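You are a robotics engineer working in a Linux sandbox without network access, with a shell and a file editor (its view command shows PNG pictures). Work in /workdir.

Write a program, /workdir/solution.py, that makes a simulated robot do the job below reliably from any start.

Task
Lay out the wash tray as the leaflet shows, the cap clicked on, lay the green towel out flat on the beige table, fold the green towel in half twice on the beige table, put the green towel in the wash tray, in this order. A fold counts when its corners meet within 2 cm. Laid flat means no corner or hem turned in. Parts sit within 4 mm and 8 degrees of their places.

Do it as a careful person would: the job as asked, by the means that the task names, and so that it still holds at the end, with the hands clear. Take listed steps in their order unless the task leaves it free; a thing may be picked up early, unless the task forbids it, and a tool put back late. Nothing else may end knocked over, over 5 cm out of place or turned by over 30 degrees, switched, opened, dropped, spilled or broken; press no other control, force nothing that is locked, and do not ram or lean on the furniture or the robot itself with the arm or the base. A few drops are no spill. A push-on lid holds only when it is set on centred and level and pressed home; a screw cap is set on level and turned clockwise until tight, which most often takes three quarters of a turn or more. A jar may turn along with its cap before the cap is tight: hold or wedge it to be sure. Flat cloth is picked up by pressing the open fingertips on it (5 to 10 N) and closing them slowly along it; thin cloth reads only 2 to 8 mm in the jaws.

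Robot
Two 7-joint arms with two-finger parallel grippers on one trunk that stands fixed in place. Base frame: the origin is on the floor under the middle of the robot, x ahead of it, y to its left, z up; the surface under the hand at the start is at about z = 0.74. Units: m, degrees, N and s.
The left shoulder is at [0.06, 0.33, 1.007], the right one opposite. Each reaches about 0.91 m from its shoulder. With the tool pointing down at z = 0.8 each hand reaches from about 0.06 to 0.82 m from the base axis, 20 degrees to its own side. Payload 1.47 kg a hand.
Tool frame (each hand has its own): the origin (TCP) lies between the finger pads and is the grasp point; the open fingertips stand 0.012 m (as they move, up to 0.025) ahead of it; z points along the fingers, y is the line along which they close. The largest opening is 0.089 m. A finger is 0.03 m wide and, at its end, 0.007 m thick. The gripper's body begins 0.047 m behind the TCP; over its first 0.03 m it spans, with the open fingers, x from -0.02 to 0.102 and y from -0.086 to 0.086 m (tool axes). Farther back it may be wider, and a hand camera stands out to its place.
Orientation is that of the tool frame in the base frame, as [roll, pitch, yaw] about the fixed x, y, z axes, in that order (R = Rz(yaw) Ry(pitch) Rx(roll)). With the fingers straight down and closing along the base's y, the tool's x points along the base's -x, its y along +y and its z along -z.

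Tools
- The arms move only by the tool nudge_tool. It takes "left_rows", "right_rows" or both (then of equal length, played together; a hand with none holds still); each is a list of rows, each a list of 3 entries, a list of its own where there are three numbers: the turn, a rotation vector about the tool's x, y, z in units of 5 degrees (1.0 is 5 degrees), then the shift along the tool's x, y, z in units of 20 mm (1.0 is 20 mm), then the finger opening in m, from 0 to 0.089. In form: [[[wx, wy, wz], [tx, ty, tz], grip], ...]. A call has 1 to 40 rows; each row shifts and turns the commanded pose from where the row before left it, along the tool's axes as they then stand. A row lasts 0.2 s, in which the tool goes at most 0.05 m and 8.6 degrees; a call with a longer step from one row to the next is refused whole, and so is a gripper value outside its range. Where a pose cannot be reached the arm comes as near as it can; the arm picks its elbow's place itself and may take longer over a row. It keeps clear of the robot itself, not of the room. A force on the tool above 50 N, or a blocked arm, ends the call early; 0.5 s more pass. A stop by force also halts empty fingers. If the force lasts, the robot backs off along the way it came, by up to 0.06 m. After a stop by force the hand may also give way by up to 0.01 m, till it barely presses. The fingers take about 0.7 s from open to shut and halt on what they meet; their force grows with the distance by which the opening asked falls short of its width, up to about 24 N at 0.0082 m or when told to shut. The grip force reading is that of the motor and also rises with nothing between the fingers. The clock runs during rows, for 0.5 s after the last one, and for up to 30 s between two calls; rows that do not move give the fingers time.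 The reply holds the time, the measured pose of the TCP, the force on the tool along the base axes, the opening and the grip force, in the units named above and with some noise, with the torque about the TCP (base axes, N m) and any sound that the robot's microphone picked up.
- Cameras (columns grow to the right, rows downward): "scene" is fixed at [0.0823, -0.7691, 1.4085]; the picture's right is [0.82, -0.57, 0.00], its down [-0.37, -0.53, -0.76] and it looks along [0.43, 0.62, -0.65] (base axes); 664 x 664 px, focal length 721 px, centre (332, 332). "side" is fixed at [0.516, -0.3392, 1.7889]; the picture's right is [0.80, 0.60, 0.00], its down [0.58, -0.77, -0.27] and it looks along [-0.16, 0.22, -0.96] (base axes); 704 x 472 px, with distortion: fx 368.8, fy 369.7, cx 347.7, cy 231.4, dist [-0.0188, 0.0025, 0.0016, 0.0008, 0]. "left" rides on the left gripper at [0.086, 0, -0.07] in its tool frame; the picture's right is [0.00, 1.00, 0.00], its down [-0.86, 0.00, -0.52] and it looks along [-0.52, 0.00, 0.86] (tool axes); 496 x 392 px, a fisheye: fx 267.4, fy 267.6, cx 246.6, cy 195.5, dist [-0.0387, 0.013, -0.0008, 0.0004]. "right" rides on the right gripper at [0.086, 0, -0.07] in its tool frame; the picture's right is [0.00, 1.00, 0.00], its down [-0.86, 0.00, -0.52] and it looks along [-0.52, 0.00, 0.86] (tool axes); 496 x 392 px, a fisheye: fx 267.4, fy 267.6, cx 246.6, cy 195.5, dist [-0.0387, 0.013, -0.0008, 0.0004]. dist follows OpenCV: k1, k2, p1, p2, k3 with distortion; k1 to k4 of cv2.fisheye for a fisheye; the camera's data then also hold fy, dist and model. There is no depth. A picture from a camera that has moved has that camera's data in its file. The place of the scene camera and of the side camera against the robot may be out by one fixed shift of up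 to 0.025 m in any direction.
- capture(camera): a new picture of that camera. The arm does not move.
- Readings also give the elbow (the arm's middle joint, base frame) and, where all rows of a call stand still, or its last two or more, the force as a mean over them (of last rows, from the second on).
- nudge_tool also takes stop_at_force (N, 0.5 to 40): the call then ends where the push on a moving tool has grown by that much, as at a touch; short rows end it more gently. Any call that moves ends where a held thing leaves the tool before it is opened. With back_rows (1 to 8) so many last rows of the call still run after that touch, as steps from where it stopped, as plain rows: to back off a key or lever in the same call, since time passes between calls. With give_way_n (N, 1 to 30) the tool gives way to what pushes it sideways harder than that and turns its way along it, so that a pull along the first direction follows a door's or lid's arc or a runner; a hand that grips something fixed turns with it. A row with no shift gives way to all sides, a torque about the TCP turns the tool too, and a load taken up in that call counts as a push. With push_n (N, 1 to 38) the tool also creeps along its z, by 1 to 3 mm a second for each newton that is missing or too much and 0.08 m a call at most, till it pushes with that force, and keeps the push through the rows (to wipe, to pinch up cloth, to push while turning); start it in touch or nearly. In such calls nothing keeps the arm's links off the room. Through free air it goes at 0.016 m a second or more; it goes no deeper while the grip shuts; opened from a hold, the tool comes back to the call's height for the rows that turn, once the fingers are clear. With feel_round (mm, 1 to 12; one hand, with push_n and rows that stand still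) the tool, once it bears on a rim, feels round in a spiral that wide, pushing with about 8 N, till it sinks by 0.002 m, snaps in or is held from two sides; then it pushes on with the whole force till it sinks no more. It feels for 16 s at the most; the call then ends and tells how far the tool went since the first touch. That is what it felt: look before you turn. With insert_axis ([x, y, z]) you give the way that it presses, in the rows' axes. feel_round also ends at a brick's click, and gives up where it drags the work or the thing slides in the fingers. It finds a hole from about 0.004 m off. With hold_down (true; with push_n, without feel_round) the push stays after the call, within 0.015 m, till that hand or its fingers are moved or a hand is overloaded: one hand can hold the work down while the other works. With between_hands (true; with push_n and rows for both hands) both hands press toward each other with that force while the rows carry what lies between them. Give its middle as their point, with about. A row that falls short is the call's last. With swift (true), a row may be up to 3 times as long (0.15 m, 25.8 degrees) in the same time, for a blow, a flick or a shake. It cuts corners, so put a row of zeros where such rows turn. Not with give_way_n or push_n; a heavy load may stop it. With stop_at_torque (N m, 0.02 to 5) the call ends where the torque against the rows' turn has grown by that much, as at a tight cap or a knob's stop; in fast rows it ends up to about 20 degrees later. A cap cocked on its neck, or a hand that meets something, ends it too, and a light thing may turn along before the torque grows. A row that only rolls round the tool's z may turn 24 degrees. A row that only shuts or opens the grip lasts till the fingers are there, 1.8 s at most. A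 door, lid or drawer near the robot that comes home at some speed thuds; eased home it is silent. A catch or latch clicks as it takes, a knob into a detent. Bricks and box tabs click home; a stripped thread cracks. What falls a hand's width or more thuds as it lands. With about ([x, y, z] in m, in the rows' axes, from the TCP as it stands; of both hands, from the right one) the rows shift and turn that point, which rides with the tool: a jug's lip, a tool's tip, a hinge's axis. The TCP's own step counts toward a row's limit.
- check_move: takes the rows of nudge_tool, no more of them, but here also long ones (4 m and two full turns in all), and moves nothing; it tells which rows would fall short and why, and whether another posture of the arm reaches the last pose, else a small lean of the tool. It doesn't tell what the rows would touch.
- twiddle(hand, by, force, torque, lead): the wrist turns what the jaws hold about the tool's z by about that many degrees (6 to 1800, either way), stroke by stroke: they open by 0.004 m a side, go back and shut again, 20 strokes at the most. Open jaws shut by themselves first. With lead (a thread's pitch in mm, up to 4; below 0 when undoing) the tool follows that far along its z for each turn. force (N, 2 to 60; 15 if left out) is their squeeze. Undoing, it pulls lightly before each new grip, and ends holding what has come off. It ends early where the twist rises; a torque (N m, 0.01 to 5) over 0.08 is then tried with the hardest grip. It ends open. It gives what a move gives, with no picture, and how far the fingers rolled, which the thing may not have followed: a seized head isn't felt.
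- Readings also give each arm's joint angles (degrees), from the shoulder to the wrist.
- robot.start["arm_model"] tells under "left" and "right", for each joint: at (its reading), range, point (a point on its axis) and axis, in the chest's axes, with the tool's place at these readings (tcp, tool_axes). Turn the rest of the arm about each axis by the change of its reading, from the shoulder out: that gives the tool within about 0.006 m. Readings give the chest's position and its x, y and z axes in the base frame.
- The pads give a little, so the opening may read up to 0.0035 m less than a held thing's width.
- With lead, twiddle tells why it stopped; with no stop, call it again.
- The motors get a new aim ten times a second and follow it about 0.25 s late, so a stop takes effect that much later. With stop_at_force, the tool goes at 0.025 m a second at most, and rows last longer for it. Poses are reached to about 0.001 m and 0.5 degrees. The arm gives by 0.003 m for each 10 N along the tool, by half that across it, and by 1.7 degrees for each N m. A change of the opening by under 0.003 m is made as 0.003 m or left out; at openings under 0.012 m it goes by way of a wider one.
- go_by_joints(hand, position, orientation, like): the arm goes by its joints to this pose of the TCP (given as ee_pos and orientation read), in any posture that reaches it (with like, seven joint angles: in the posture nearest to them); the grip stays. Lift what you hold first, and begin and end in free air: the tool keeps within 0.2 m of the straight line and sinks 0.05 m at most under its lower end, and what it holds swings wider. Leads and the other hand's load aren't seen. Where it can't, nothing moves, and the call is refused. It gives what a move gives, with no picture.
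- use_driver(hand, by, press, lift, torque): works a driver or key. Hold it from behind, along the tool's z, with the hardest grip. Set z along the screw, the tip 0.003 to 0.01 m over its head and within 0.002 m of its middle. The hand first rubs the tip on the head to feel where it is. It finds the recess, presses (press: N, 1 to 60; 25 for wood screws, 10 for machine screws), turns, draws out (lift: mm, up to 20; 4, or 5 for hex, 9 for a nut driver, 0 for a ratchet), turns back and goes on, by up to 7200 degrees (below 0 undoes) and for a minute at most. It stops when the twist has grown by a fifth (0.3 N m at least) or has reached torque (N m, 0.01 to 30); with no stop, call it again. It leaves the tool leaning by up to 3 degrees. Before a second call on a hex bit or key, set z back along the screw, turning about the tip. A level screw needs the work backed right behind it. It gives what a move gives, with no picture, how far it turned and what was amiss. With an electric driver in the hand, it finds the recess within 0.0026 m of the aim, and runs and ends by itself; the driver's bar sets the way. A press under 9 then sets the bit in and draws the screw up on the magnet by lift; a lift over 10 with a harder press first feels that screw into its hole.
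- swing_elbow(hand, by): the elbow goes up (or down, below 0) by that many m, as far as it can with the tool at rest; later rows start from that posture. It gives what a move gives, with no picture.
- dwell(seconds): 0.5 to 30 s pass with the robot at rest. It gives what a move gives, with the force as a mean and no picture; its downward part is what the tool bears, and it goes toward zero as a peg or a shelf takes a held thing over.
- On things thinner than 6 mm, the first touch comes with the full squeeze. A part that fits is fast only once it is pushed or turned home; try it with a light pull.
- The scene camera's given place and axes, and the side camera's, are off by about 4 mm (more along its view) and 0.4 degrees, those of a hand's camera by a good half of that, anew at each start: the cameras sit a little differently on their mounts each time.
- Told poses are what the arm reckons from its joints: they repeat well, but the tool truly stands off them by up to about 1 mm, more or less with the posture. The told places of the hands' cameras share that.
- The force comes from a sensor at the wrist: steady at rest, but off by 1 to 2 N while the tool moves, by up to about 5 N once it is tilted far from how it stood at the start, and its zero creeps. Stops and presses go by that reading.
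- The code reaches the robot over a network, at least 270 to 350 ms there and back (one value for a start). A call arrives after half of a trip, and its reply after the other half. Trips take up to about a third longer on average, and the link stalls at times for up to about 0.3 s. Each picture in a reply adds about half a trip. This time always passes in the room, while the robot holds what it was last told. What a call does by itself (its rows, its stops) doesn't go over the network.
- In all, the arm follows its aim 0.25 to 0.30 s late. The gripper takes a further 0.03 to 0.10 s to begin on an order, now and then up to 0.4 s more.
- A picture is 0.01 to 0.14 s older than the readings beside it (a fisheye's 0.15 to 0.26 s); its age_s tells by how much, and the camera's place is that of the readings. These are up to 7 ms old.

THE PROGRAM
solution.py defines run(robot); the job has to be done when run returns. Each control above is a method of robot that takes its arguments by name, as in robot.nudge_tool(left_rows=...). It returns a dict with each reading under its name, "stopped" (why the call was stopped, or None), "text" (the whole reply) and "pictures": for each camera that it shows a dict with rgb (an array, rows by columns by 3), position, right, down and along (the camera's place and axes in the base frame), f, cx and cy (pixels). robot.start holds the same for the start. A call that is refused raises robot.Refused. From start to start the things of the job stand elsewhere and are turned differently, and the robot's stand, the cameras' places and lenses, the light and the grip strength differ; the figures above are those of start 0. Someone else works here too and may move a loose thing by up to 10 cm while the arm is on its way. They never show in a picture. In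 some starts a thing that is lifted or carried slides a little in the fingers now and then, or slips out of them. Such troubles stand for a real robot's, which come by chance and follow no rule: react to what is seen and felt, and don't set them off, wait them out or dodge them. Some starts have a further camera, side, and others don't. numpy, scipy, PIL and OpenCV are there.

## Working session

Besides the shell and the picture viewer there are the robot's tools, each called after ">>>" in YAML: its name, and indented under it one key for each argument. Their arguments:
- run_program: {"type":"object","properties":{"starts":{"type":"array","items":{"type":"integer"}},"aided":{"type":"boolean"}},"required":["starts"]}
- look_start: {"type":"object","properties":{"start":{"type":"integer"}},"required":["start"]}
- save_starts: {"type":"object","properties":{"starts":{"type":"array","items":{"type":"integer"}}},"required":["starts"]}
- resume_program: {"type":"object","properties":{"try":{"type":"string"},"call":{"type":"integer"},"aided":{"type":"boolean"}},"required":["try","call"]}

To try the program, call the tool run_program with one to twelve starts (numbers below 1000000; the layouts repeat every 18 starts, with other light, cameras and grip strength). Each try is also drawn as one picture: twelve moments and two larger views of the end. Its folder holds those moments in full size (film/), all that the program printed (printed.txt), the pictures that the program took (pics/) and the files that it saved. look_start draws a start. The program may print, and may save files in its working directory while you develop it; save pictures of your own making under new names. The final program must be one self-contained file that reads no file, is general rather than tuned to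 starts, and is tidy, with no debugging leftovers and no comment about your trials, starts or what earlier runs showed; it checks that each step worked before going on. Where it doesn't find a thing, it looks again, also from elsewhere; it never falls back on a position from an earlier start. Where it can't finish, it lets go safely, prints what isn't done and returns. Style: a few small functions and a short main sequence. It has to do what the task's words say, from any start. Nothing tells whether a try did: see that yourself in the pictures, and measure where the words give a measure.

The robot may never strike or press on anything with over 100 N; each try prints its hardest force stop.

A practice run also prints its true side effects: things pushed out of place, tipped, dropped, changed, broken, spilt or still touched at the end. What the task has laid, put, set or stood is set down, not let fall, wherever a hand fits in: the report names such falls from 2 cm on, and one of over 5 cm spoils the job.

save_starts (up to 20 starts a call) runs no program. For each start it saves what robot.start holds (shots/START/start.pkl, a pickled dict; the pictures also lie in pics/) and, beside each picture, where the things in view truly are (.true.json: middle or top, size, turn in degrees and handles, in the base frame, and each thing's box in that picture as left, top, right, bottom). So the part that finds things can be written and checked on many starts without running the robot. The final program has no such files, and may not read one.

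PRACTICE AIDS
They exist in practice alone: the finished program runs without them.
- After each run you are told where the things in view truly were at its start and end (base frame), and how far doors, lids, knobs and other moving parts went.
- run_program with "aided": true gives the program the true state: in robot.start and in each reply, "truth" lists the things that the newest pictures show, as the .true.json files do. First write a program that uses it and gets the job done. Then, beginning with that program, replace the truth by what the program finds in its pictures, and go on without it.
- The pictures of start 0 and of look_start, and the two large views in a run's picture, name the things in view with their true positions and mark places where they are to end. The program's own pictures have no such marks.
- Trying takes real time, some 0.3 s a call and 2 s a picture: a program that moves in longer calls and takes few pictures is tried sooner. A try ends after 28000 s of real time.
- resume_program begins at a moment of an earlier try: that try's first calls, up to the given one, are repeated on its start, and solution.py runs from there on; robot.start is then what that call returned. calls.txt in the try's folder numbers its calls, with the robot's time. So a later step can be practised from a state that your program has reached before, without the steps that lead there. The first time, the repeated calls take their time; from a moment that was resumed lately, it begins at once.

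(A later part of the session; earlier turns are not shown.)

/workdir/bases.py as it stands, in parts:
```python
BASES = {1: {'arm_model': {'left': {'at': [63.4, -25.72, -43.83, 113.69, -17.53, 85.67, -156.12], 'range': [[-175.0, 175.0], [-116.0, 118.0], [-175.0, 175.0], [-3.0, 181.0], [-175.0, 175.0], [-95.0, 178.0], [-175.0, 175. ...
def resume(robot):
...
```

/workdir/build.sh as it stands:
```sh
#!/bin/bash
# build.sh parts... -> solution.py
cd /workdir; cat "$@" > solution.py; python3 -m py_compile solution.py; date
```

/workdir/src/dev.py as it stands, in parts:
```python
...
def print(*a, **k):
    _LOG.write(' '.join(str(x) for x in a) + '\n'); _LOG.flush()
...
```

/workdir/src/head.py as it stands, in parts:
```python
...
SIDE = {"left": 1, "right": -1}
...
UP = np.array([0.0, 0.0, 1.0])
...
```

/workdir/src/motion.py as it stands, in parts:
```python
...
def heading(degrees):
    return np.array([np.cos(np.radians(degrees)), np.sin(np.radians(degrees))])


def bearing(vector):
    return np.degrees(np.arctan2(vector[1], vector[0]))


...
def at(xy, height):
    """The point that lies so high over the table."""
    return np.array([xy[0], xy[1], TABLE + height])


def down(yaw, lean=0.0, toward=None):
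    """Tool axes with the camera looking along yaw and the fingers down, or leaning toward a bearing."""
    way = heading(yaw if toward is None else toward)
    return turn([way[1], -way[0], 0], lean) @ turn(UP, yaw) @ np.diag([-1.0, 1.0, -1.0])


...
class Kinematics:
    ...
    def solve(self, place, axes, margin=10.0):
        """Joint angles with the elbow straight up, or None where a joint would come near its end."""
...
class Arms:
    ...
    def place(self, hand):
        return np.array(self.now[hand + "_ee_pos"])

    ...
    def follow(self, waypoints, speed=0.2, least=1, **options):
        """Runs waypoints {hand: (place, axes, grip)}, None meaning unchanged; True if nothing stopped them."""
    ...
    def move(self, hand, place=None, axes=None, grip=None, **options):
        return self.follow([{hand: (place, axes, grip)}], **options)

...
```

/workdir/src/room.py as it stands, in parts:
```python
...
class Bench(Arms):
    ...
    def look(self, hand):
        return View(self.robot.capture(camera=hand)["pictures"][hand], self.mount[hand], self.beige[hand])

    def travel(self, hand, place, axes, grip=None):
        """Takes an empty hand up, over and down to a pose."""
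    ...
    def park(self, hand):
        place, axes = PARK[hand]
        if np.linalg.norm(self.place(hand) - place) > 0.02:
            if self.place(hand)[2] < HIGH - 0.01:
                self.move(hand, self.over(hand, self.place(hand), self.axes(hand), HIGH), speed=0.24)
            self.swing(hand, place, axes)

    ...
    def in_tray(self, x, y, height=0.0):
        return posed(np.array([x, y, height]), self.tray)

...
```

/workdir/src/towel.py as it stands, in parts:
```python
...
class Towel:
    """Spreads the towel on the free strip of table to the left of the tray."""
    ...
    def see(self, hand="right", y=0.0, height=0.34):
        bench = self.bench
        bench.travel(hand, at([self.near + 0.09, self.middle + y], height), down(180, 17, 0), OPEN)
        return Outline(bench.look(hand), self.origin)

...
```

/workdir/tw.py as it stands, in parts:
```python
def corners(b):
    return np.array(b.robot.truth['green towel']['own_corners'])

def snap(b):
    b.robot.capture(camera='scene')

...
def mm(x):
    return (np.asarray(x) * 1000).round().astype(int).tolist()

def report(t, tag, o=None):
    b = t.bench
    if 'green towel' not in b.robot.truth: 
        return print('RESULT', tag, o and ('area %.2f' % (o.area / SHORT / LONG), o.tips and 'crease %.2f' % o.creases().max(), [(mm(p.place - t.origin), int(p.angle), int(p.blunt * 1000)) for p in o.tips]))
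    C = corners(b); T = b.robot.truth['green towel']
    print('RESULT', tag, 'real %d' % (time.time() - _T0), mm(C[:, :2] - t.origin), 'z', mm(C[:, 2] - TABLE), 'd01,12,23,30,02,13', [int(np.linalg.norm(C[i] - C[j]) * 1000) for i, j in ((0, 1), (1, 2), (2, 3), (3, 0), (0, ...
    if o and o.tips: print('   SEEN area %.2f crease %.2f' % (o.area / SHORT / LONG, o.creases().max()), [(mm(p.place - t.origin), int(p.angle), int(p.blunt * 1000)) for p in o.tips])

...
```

```bash
cd /workdir; head -c 300 bases.py; echo; python3 -c "
exec(open('bases.py').read().split('\n')[0]); print({k:(v['tray'],v['f']) for k,v in BASES.items()})"; head -5 runs/012_start11/calls.txt; wc -l runs/012_start11/calls.txt; sed -n 1,30p runs/012_start11/log.txt | cut -c1-160 | grep -v TRUE
cat > ec.py <<'E'

def fake_clutter(b):
    pts = [b.in_tray(x + 0.027 * np.cos(a), y + 0.027 * np.sin(a), z) for x, y, h in ((0.05, 0.65, 0.15), (0.145, 0.65, 0.15), (-0.045, 0.64, 0.06), (-0.123, 0.685, 0.13)) for a in np.arange(0, 6.2, 0.5) for z in np.arange(0, h + 0.001, 0.01)]
    pts += [b.in_tray(0.23 + 0.45 * z, y, z) for y in np.arange(-0.16, 0.29, 0.01) for z in np.arange(0, 0.27, 0.01)]
    pts += [b.in_tray(x, 0.145, 0.028) for x in np.arange(-0.15, 0.151, 0.01)]
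    b.clutter = np.array(pts)

def test(t, hand, i, kind, a, c, push=7, tilt=0):
    b = t.bench; snap(b); C = corners(b); o = t.o
    tip = min(o.tips, key=lambda p: np.linalg.norm(p.place - C[i, :2])); out = heading(tip.out)
    if kind == 'across':
        spot, yaw, gap, shift = C[i, :2] - a * out, tip.out, c, np.zeros(2)
    elif kind == 'along':
        spot, yaw, gap = C[i, :2] - out * (a - c) / 2, tip.out + 90 * SIDE[hand], a + c; shift = -out * (gap / 2 - 0.003)
    else:
        e, out = tip.sides[kind], -tip.sides[1 - kind]
        spot, yaw, gap = C[i, :2] + 0.017 * e - out * (a - c) / 2, bearing(-e), a + c; shift = -out * (gap / 2 - 0.003)
    if b.model[hand].solve(at(spot, 0.03), down(yaw), margin=8) is None: yaw += 180
    axes = down(yaw, -tilt, bearing(out))
    b.travel(hand, at(spot, 0.045) - 0.025 * axes[:, 2] * [1, 1, 0], axes, gap) if np.linalg.norm(b.place(hand)[:2] - spot) > 0.06 else b.move(hand, at(spot, 0.045) - 0.025 * axes[:, 2] * [1, 1, 0], axes, gap)
    b.move(hand, b.place(hand) - 0.03 * UP, stop_at_force=push - 2)
    b.move(hand, b.place(hand) + np.r_[shift * 0.85, 0], grip=0.009, least=int(gap / 0.007), push_n=push)
    g1 = b.gap(hand), b.now[hand + '_grasp_force']
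    P = b.place(hand)
    b.follow([{hand: (P + np.r_[shift * 0.15, 0.002], None, 0.004)}, {hand: (None, None, 0.0)}])
    g2 = b.gap(hand), b.now[hand + '_grasp_force']
    if g2[1] < 15 and g2[0] > 0.001:
        b.follow([{hand: (None, None, 0.0032)}, {hand: (None, None, 0.0)}])
    g3 = b.gap(hand), b.now[hand + '_grasp_force']; P = b.place(hand)
    b.move(hand, P + [0, 0, 0.04], speed=0.1); b.look(hand); E = corners(b); Q = b.place(hand); g4 = b.gap(hand), b.now[hand + '_grasp_force']
    b.follow([{hand: (P - [0, 0, 0.001], None, None)}] + [{hand: (P - np.r_[shift * s, 0.001], None, gap * s)} for s in (0.25, 0.5, 0.75, 1)] + [{hand: (P + np.r_[-shift, 0.025], None, None)}], speed=0.1); snap(b); F = corners(b)
    print('LAB', hand, i, kind, a, c, push, tilt, *['%.1f/%d' % (g[0] * 1000, g[1]) for g in (g1, g2, g3, g4)], 'lifted', mm(np.r_[(E[i] - Q)[:2] @ out, (E[i] - Q)[2]]), 'after', mm(F[i] - C[i]), 'real %d' % (time.time() - _T0))

def run(robot):
    import traceback
    try:
        b = resume(robot); fake_clutter(b); t = Towel(b); b.park('left'); t.o = t.see(); report(t, 'lab', t.o)
        for k in (('across', 0.028, 0.05), ('across', 0.035, 0.06), ('along', 0.06, -0.005), (0, 0.05, -0.005), (1, 0.06, -0.006), (0, 0.045, 0.004, 7, 3)):
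            test(t, 'right', 0, *k)
        b.park('right')
        for k in (('across', 0.028, 0.05, 10), ('across', 0.04, 0.07), (1, 0.05, -0.005, 10), (0, 0.035, 0.004, 7, 4)):
            test(t, 'left', 2, *k)
    except Exception:
        print(traceback.format_exc())
E
./build.sh src/{head,motion,cam,shapes,room,outline,towel,dev}.py bases.py tw.py ec.py
```

```text
BASES = {1: {'arm_model': {'left': {'at': [63.4, -25.72, -43.83, 113.69, -17.53, 85.67, -156.12], 'range': [[-175.0, 175.0], [-116.0, 118.0], [-175.0, 175.0], [-3.0, 181.0], [-175.0, 175.0], [-95.0, 178.0], [-175.0, 175.0]], 'point': [[0.06, 0.33, 0.0], [0.06, 0.33, 0.0], [0.0031, 0.4437, 0.264], [0
1 3.2 s go_by_joints
2 5.3 s go_by_joints
3 5.7 s capture
4 10.3 s go_by_joints
5 10.6 s capture
328 runs/012_start11/calls.txt
  #1 capture scene real 269 took 1.9
  #2 569.3 (1.8) dwell {'seconds': 0.5} 
base 11 [ 0.4959 -0.3882  0.      0.05  ]
  #3 capture right real 273 took 1.9
  #4 capture scene real 275 took 1.9
{'right': np.float64(-87.39743779750019), 'left': np.float64(165.6308026649554)}
  #5 572.8 (3.1) go_by  r [0.6654, -0.2278, 1.0098] F[0.1, 0.3, -0.2] g88.8/0 q[9, 28, 0, 71, 0, 80, -82] 
  #6 574.8 (3.4) nudge  r [0.6649, -0.2258, 0.7942] F[0.0, -0.1, -0.2] g39.6/0 q[8, 39, 1, 90, -1, 50, -82] 
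  #7 577.3 (7.7) nudge {'stop_at_force': 3} r [0.6651, -0.227, 0.7643] F[0.3, 0.1, 0.4] g39.6/1 q[8, 42, 1, 91, -1, 46, -82] STOP
  #8 581.8 (16.4) go_by  l [0.4873, 0.0666, 1.0094] F[-0.2, 0.4, 0.3] g40.4/0 q[30, 4, 1, 104, 0, 71, 17] 
  #9 583.9 (8.0) nudge  l [0.4873, 0.0669, 0.7951] F[-0.1, 0.6, 0.3] g40.4/0 q[29, 20, 2, 120, 0, 38, 17] 
  #10 586.3 (9.9) nudge {'stop_at_force': 3} l [0.4881, 0.0662, 0.7684] F[0.4, 0.4, 1.8] g40.4/0 q[29, 24, 2, 121, -1, 34, 17] STOP
  #11 587.5 (5.4) nudge {'push_n': 7} l [0.4879, 0.0663, 0.7673] F[-0.36, 0.89, 4.17] g40.4/0 q[29, 24, 1, 121, -1, 34, 18] r [0.6656, -0.2268, 0.7641] F[-2.43,
  #12 595.4 (45.7) nudge {'push_n': 7} l [0.4891, 0.0656, 0.7678] F[-0.17, -0.08, 6.95] g5.6/5 q[30, 24, 1, 121, -1, 33, 18] r [0.665, -0.2261, 0.7648] F[-3.02,
  #13 598.7 (24.0) nudge  l [0.6165, 0.142, 1.0646] F[-0.1, 0.1, 0.1] g5.2/4 q[17, 23, 1, 69, 0, 87, -26] r [0.6159, -0.19, 1.0666] F[0.2, 0.0, -0.7] g6.0/5 q[1
  #14 600.4 (12.5) nudge {'stop_at_force': 2.5} l [0.6169, 0.1527, 1.0663] F[-0.2, 0.3, 0.4] g5.2/4 q[16, 23, 1, 70, 0, 87, -26] r [0.6163, -0.2011, 1.0668] F[0
span 0.3538008620679153
  #15 capture scene real 415 took 4.5
  #16 605.6 (23.9) nudge  l [0.3497, 0.1523, 0.7751] F[-0.1, 0.5, 0.3] g5.2/3 q[23, 0, 8, 155, 0, 24, -13] r [0.3499, -0.1955, 0.7751] F[0.3, 0.2, 0.0] g6.0/5 q
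  #17 capture scene real 442 took 2.9
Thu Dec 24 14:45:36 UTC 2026Traceback (most recent call last):
  File "<string>", line 2, in <module>
    exec(open('bases.py').read().split('\n')[0]); print({k:(v['tray'],v['f']) for k,v in BASES.items()})
    ~~~~^^^^^^^^^^^^^^^^^^^^^^^^^^^^^^^^^^^^^^^^
  File "<string>", line 1, in <module>
NameError: name 'np' is not defined
```

```bash
cd /workdir; python3 -c "
import numpy as np
exec(open('bases.py').read().split('\n')[0]); print({k:(v['tray']) for k,v in BASES.items()})"; wc -l runs/011_start11/calls.txt
```

```text
{1: [0.3985, -0.3413, 0.0, 0.8025], 3: [0.3966, -0.3899, 0.0, 0.3511], 9: [0.3986, -0.3905, 0.0, -0.012], 11: [0.4959, -0.3882, 0.0, 0.05]}
271 runs/011_start11/calls.txt
```

>>> resume_program:
  try: "011_start11"
  call: 271
  aided: true

```text
start 11: the program ran to its end; ended at 751 s after 99 calls; force stops 0; side effects: dr bottle was pushed out of place; picture: runs/015_start11/film.png
truly, at the start (base frame, m): white soap dish middle [0.502, -0.132, 0.749], turned -99.0 degrees; pink soap middle [0.658, 0.016, 0.753], turned -110.0 degrees; orange hand scrubber middle [0.798, 0.063, 0.755], turned 128.0 degrees; yellow lotion bottle middle [0.745, 0.203, 0.793], turned 105.0 degrees; white push cap middle [0.762, -0.02, 0.751], turned -54.0 degrees; green towel middle [0.443, 0.064, 0.765], its own corners [[0.426, 0.044, 0.743], [0.371, -0.03, 0.75], [0.455, 0.159, 0.743], [0.519, -0.002, 0.745]], 23% lying open; beige table top [0.647, 0.183, 0.74], turned 90.0 degrees; wash tray top [0.451, -0.39, 0.746], turned 90.0 degrees; pink fridge bottle middle [0.545, 0.26, 0.815], turned 90.0 degrees; steel brush cup middle [0.45, 0.25, 0.77], turned -90.0 degrees; pink fridge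 bottle middle [0.64, 0.26, 0.815], turned 90.0 degrees; short bottle brush middle [0.372, 0.295, 0.806], turned -90.0 degrees; small yellow funnel middle [0.45, 0.34, 0.775], turned 90.0 degrees; pink fridge bottle middle [0.64, 0.35, 0.815], turned 90.0 degrees; small yellow funnel middle [0.545, 0.35, 0.775], turned 90.0 degrees; black funnel peg middle [0.395, 0.425, 0.795], turned -90.0 degrees
truly, at the end (base frame, m): white soap dish middle [0.602, -0.303, 0.769], turned -90.0 degrees; pink soap middle [0.602, -0.303, 0.777], turned -90.0 degrees; orange hand scrubber middle [0.602, -0.396, 0.773], turned 90.0 degrees; yellow lotion bottle middle [0.602, -0.479, 0.801], turned -89.0 degrees; white push cap middle [0.602, -0.479, 0.853], turned -160.0 degrees; green towel middle [0.616, -0.049, 0.749], its own corners [[0.562, -0.198, 0.743], [0.672, -0.237, 0.752], [0.452, 0.043, 0.743], [0.627, 0.18, 0.745]], 53% lying open; beige table top [0.647, 0.183, 0.74], turned 90.0 degrees; wash tray top [0.452, -0.389, 0.746], turned 90.0 degrees; steel brush cup middle [0.45, 0.25, 0.77], turned -90.0 degrees; pink fridge bottle middle [0.545, 0.26, 0.815], turned 90.0 degrees; short bottle brush middle [0.372, 0.295, 0.806], turned -90.0 degrees; small yellow funnel middle [0.45, 0.34, 0.775], turned 90.0 degrees; small yellow funnel middle [0.545, 0.35, 0.775], turned 90.0 degrees; pink fridge bottle middle [0.74, 0.222, 0.767], turned 69.0 degrees; pink fridge bottle middle [0.64, 0.35, 0.815], turned 90.0 degrees; wash tray middle [0.496, -0.389, 0.754], turned -90.0 degrees
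```

```bash
cd /workdir; grep LAB runs/015_start11/log.txt | cut -c1-260; ls runs/015_start11 | head -20; ls runs/015_start11/pics | head -80
```

```text
LAB right 0 across 0.028 0.05 7 0 8.1/3 4.8/28 4.8/28 4.8/28 lifted [26, -3] after [-7, 1, 9] real 54
LAB right 0 across 0.035 0.06 7 0 9.2/5 5.6/21 5.6/21 5.6/21 lifted [34, 1] after [-8, -1, 0] real 99
LAB right 0 along 0.06 -0.005 7 0 8.1/1 4.4/28 4.4/28 4.4/27 lifted [4, -29] after [5, 2, -12] real 162
LAB right 0 0 0.05 -0.005 7 0 8.5/4 5.2/27 5.2/27 5.2/28 lifted [11, -31] after [-3, -3, 0] real 207
LAB right 0 1 0.06 -0.006 7 0 10.0/9 7.5/25 7.5/25 7.5/24 lifted [0, 1] after [33, -17, 9] real 261
LAB right 0 0 0.045 0.004 7 3 9.2/8 7.2/18 7.2/18 7.2/18 lifted [1, -28] after [-9, 2, -9] real 308
LAB left 2 across 0.028 0.05 10 0 9.2/2 5.2/19 5.2/19 5.2/19 lifted [26, -7] after [-1, 2, -1] real 373
LAB left 2 across 0.04 0.07 7 0 8.5/3 6.0/14 6.0/13 6.0/13 lifted [44, 0] after [-8, 4, 7] real 503
LAB left 2 1 0.05 -0.005 10 0 7.5/4 6.4/18 6.4/18 6.0/17 lifted [4, -40] after [2, 4, -12] real 552
LAB left 2 0 0.035 0.004 7 4 6.4/3 4.8/20 4.8/20 4.8/20 lifted [-2, -25] after [-1, 0, 0] real 594
calls.txt
cap001.pkl
cap004.pkl
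cap005.pkl
cap012.pkl
cap014.pkl
cap015.pkl
cap021.pkl
cap023.pkl
cap024.pkl
cap030.pkl
cap032.pkl
cap033.pkl
cap039.pkl
cap041.pkl
cap042.pkl
cap048.pkl
cap050.pkl
cap051.pkl
cap057.pkl
318_scene.json
318_scene.png
319_scene.json
319_scene.png
322_right.json
322_right.png
323_scene.json
323_scene.png
330_right.json
330_right.png
332_scene.json
332_scene.png
333_scene.json
333_scene.png
339_right.json
339_right.png
341_scene.json
341_scene.png
342_scene.json
342_scene.png
348_right.json
348_right.png
350_scene.json
350_scene.png
351_scene.json
351_scene.png
357_right.json
357_right.png
359_scene.json
359_scene.png
360_scene.json
360_scene.png
366_right.json
366_right.png
368_scene.json
368_scene.png
369_scene.json
369_scene.png
375_right.json
375_right.png
377_scene.json
377_scene.png
380_scene.json
380_scene.png
387_left.json
387_left.png
389_scene.json
389_scene.png
390_scene.json
390_scene.png
397_left.json
397_left.png
399_scene.json
399_scene.png
400_scene.json
400_scene.png
406_left.json
406_left.png
408_scene.json
408_scene.png
409_scene.json
409_scene.png
415_left.json
415_left.png
417_scene.json
417_scene.png
```

```bash
cd /workdir; wc -l src/*.py *.py; cat src/head.py src/motion.py
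```

```text
   191 src/cam.py
    38 src/dev.py
    22 src/head.py
   159 src/motion.py
    82 src/outline.py
   256 src/parts.py
   126 src/room.py
     8 src/shapes.py
   211 src/towel.py
    54 base.py
    12 bases.py
    34 e1.py
    22 e2.py
     5 e3.py
    10 ea.py
    71 eb.py
    44 ec.py
    32 fake.py
     1 keys.py
    62 lib.py
    11 m.py
    22 mkbases.py
    12 mont.py
    10 o1.py
     9 o2.py
    10 o3.py
   929 solution.py
    11 summ.py
    16 summ2.py
    25 t1.py
    23 t2.py
    17 t3.py
    14 t4.py
    25 t5.py
    36 tw.py
  2610 total
"""Lays out the wash tray, then spreads the towel, folds it twice and puts it in the tray."""
import itertools

import cv2
import numpy as np
from scipy import ndimage, optimize
from scipy.spatial import cKDTree
from scipy.spatial.transform import Rotation

TABLE = 0.74
DECK = 0.028
BAY = 0.006
OPEN = 0.089
SIDE = {"left": 1, "right": -1}
OTHER = {"left": "right", "right": "left"}
UP = np.array([0.0, 0.0, 1.0])


class Failed(Exception):
    """A step could not be done."""


# ---------------------------------------------------------------- geometry

def turn(axis, degrees):
    return Rotation.from_rotvec(np.radians(degrees) * np.asarray(axis, float)).as_matrix()


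def heading(degrees):
    return np.array([np.cos(np.radians(degrees)), np.sin(np.radians(degrees))])


def bearing(vector):
    return np.degrees(np.arctan2(vector[1], vector[0]))


def wrap(degrees, period=360.0):
    return (degrees + period / 2) % period - period / 2


def unit(vector):
    return vector / max(np.linalg.norm(vector), 1e-9)


def at(xy, height):
    """The point that lies so high over the table."""
    return np.array([xy[0], xy[1], TABLE + height])


def down(yaw, lean=0.0, toward=None):
    """Tool axes with the camera looking along yaw and the fingers down, or leaning toward a bearing."""
    way = heading(yaw if toward is None else toward)
    return turn([way[1], -way[0], 0], lean) @ turn(UP, yaw) @ np.diag([-1.0, 1.0, -1.0])


def fingertip(gap):
    """How far the fingertips stand ahead of the TCP at this opening."""
    return np.sqrt(0.055 ** 2 - (0.0355 - (OPEN - gap) / 2) ** 2) - 0.030


# ---------------------------------------------------------------- arms

class Kinematics:
    """One arm's geometry, for choosing poses and postures that it can take."""

    def __init__(self, start, hand):
        model, chest = start["arm_model"][hand], np.array(start["chest position"])
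        self.side, self.zero, self.limits = SIDE[hand], np.array(model["at"]), np.array(model["range"])
        self.points, self.axes = np.array(model["point"]) + chest, np.array(model["axis"])
        self.tcp, self.tool = np.array(model["tcp"]) + chest, np.array(model["tool_axes"]).T
        self.shoulder = self.points[0]

    def forward(self, joints):
        turns = Rotation.from_rotvec(self.axes * np.radians(joints - self.zero)[:, None]).as_matrix()
        rot, shift, points, axes = np.eye(3), np.zeros(3), [], []
        for point, axis, step in zip(self.points, self.axes, turns):
            points.append(rot @ point + shift)
            axes.append(rot @ axis)
            rot, shift = rot @ step, shift + rot @ (point - step @ point)
        return rot @ self.tcp + shift, rot @ self.tool, np.array(points), np.array(axes)

    def solve(self, place, axes, margin=10.0):
        """Joint angles with the elbow straight up, or None where a joint would come near its end."""
        swing = -self.side * bearing(place - 0.25 * axes[:, 2] - self.shoulder)
        roll = wrap(swing - 180 + self.side * bearing([axes[1, 1], -axes[0, 1]]))
        joints, free = np.array([swing, 15, 0, 95, 0, 70, roll]), [0, 1, 3, 4, 5, 6]
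        for _ in range(30):
            tcp, tool, points, hinges = self.forward(joints)
            error = np.r_[place - tcp, 0.2 * Rotation.from_matrix(axes @ tool.T).as_rotvec()]
            if np.linalg.norm(error) < 5e-4:
                joints[6] = wrap(joints[6])
                fits = np.all(np.abs(joints - self.limits.mean(1)) < np.ptp(self.limits, axis=1) / 2 - margin)
                return joints if fits and joints[3] > 30 else None
            jacobian = np.c_[np.cross(hinges, tcp - points), 0.2 * hinges][free].T
            step = np.linalg.solve(jacobian.T @ jacobian + 1e-4 * np.eye(6), jacobian.T @ error)
            joints[free] += np.degrees(step) / max(1.0, np.abs(step).max() / 0.5)
        return None


class Arms:
    """Moves the hands through waypoints in the base frame and keeps the newest readings."""

    def __init__(self, robot):
        self.robot, self.now = robot, robot.start
        self.model = {hand: Kinematics(robot.start, hand) for hand in SIDE}
        self.grip = {hand: OPEN for hand in SIDE}

    def place(self, hand):
        return np.array(self.now[hand + "_ee_pos"])

    def axes(self, hand):
        return Rotation.from_euler("xyz", self.now[hand + "_orientation"], degrees=True).as_matrix()

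    def joints(self, hand):
        return np.array(self.now[hand + "_joint angles"])

    def gap(self, hand):
        return self.now[hand + "_finger_gap"]

    def force(self, hand):
        return np.array(self.now.get(hand + "_mean force", self.now[hand + "_force"]))

    def follow(self, waypoints, speed=0.2, least=1, **options):
        """Runs waypoints {hand: (place, axes, grip)}, None meaning unchanged; True if nothing stopped them."""
        state = {hand: (self.place(hand), self.axes(hand), self.grip[hand]) for point in waypoints for hand in point}
        rows = {hand: [] for hand in state}
        for point in waypoints:
            goal = {hand: tuple(old if new is None else new for old, new in zip(was, point.get(hand, was)))
                    for hand, was in state.items()}
            spin = {hand: Rotation.from_matrix(state[hand][1].T @ goal[hand][1]).as_rotvec(degrees=True) for hand in state}
            count = int(np.ceil(max(max(np.linalg.norm(goal[hand][0] - state[hand][0]) / (0.2 * speed),
                                        np.linalg.norm(spin[hand]) / 8.4, least) for hand in state)))
            for hand, (place, axes, grip) in state.items():
                for k in range(count):
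                    along = axes @ Rotation.from_rotvec(spin[hand] * k / count, degrees=True).as_matrix()
                    shift = along.T @ (goal[hand][0] - place) / count
                    opening = np.clip(grip + (goal[hand][2] - grip) * (k + 1) / count, 0, OPEN)
                    rows[hand].append([(spin[hand] / count / 5).tolist(), (shift / 0.02).tolist(), float(opening)])
            state = goal
        for first in range(0, max(map(len, rows.values())), 40):
            chunk = {hand: rows[hand][first:first + 40] for hand in rows}
            self.now = self.robot.nudge_tool(**{hand + "_rows": chunk[hand] for hand in chunk}, **options)
            self.grip.update({hand: chunk[hand][-1][2] for hand in chunk})
            if self.now["stopped"] or "out of reach" in self.now["text"]:
                return False
        return True

    def move(self, hand, place=None, axes=None, grip=None, **options):
        return self.follow([{hand: (place, axes, grip)}], **options)

    def reaches(self, hand, poses):
        return all(self.model[hand].solve(*pose) is not None for pose in poses)

    def route(self, hand, start, places, axes):
        """Poses through the places while the tool turns from start to axes the way its wrist allows."""
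        model = self.model[hand]
        first, last = model.solve(*start, margin=0.0), model.solve(places[-1], axes, margin=0.0)
        corners = np.array([start[0], *places])
        run = np.r_[0, np.cumsum(np.linalg.norm(np.diff(corners, axis=0), axis=1) + 1e-6)]
        whole = Rotation.from_matrix(axes @ start[1].T).as_rotvec(degrees=True)
        if first is not None and last is not None:
            roll = SIDE[hand] * (last[6] - last[0] - first[6] + first[0])
            if abs(roll - whole[2]) > 180:
                whole *= 1 - 360 / np.linalg.norm(whole)
        shares = np.unique(np.r_[np.linspace(0, 1, 13), run / run[-1]].round(3))[1:]
        return [(np.array([np.interp(share * run[-1], run, c) for c in corners.T]),
                 Rotation.from_rotvec(whole * share, degrees=True).as_matrix() @ start[1]) for share in shares]

    def swing(self, hand, place, axes):
        """Goes to a pose in free air by the joints, ending with the elbow up."""
        joints = self.model[hand].solve(place, axes, margin=3.0)
        if joints is None:
            return False
        try:
            self.now = self.robot.go_by_joints(hand=hand, position=place.tolist(), like=joints.tolist(),
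                                               orientation=Rotation.from_matrix(axes).as_euler("xyz", degrees=True).tolist())
        except self.robot.Refused:
            return False
        return not self.now["stopped"]
```

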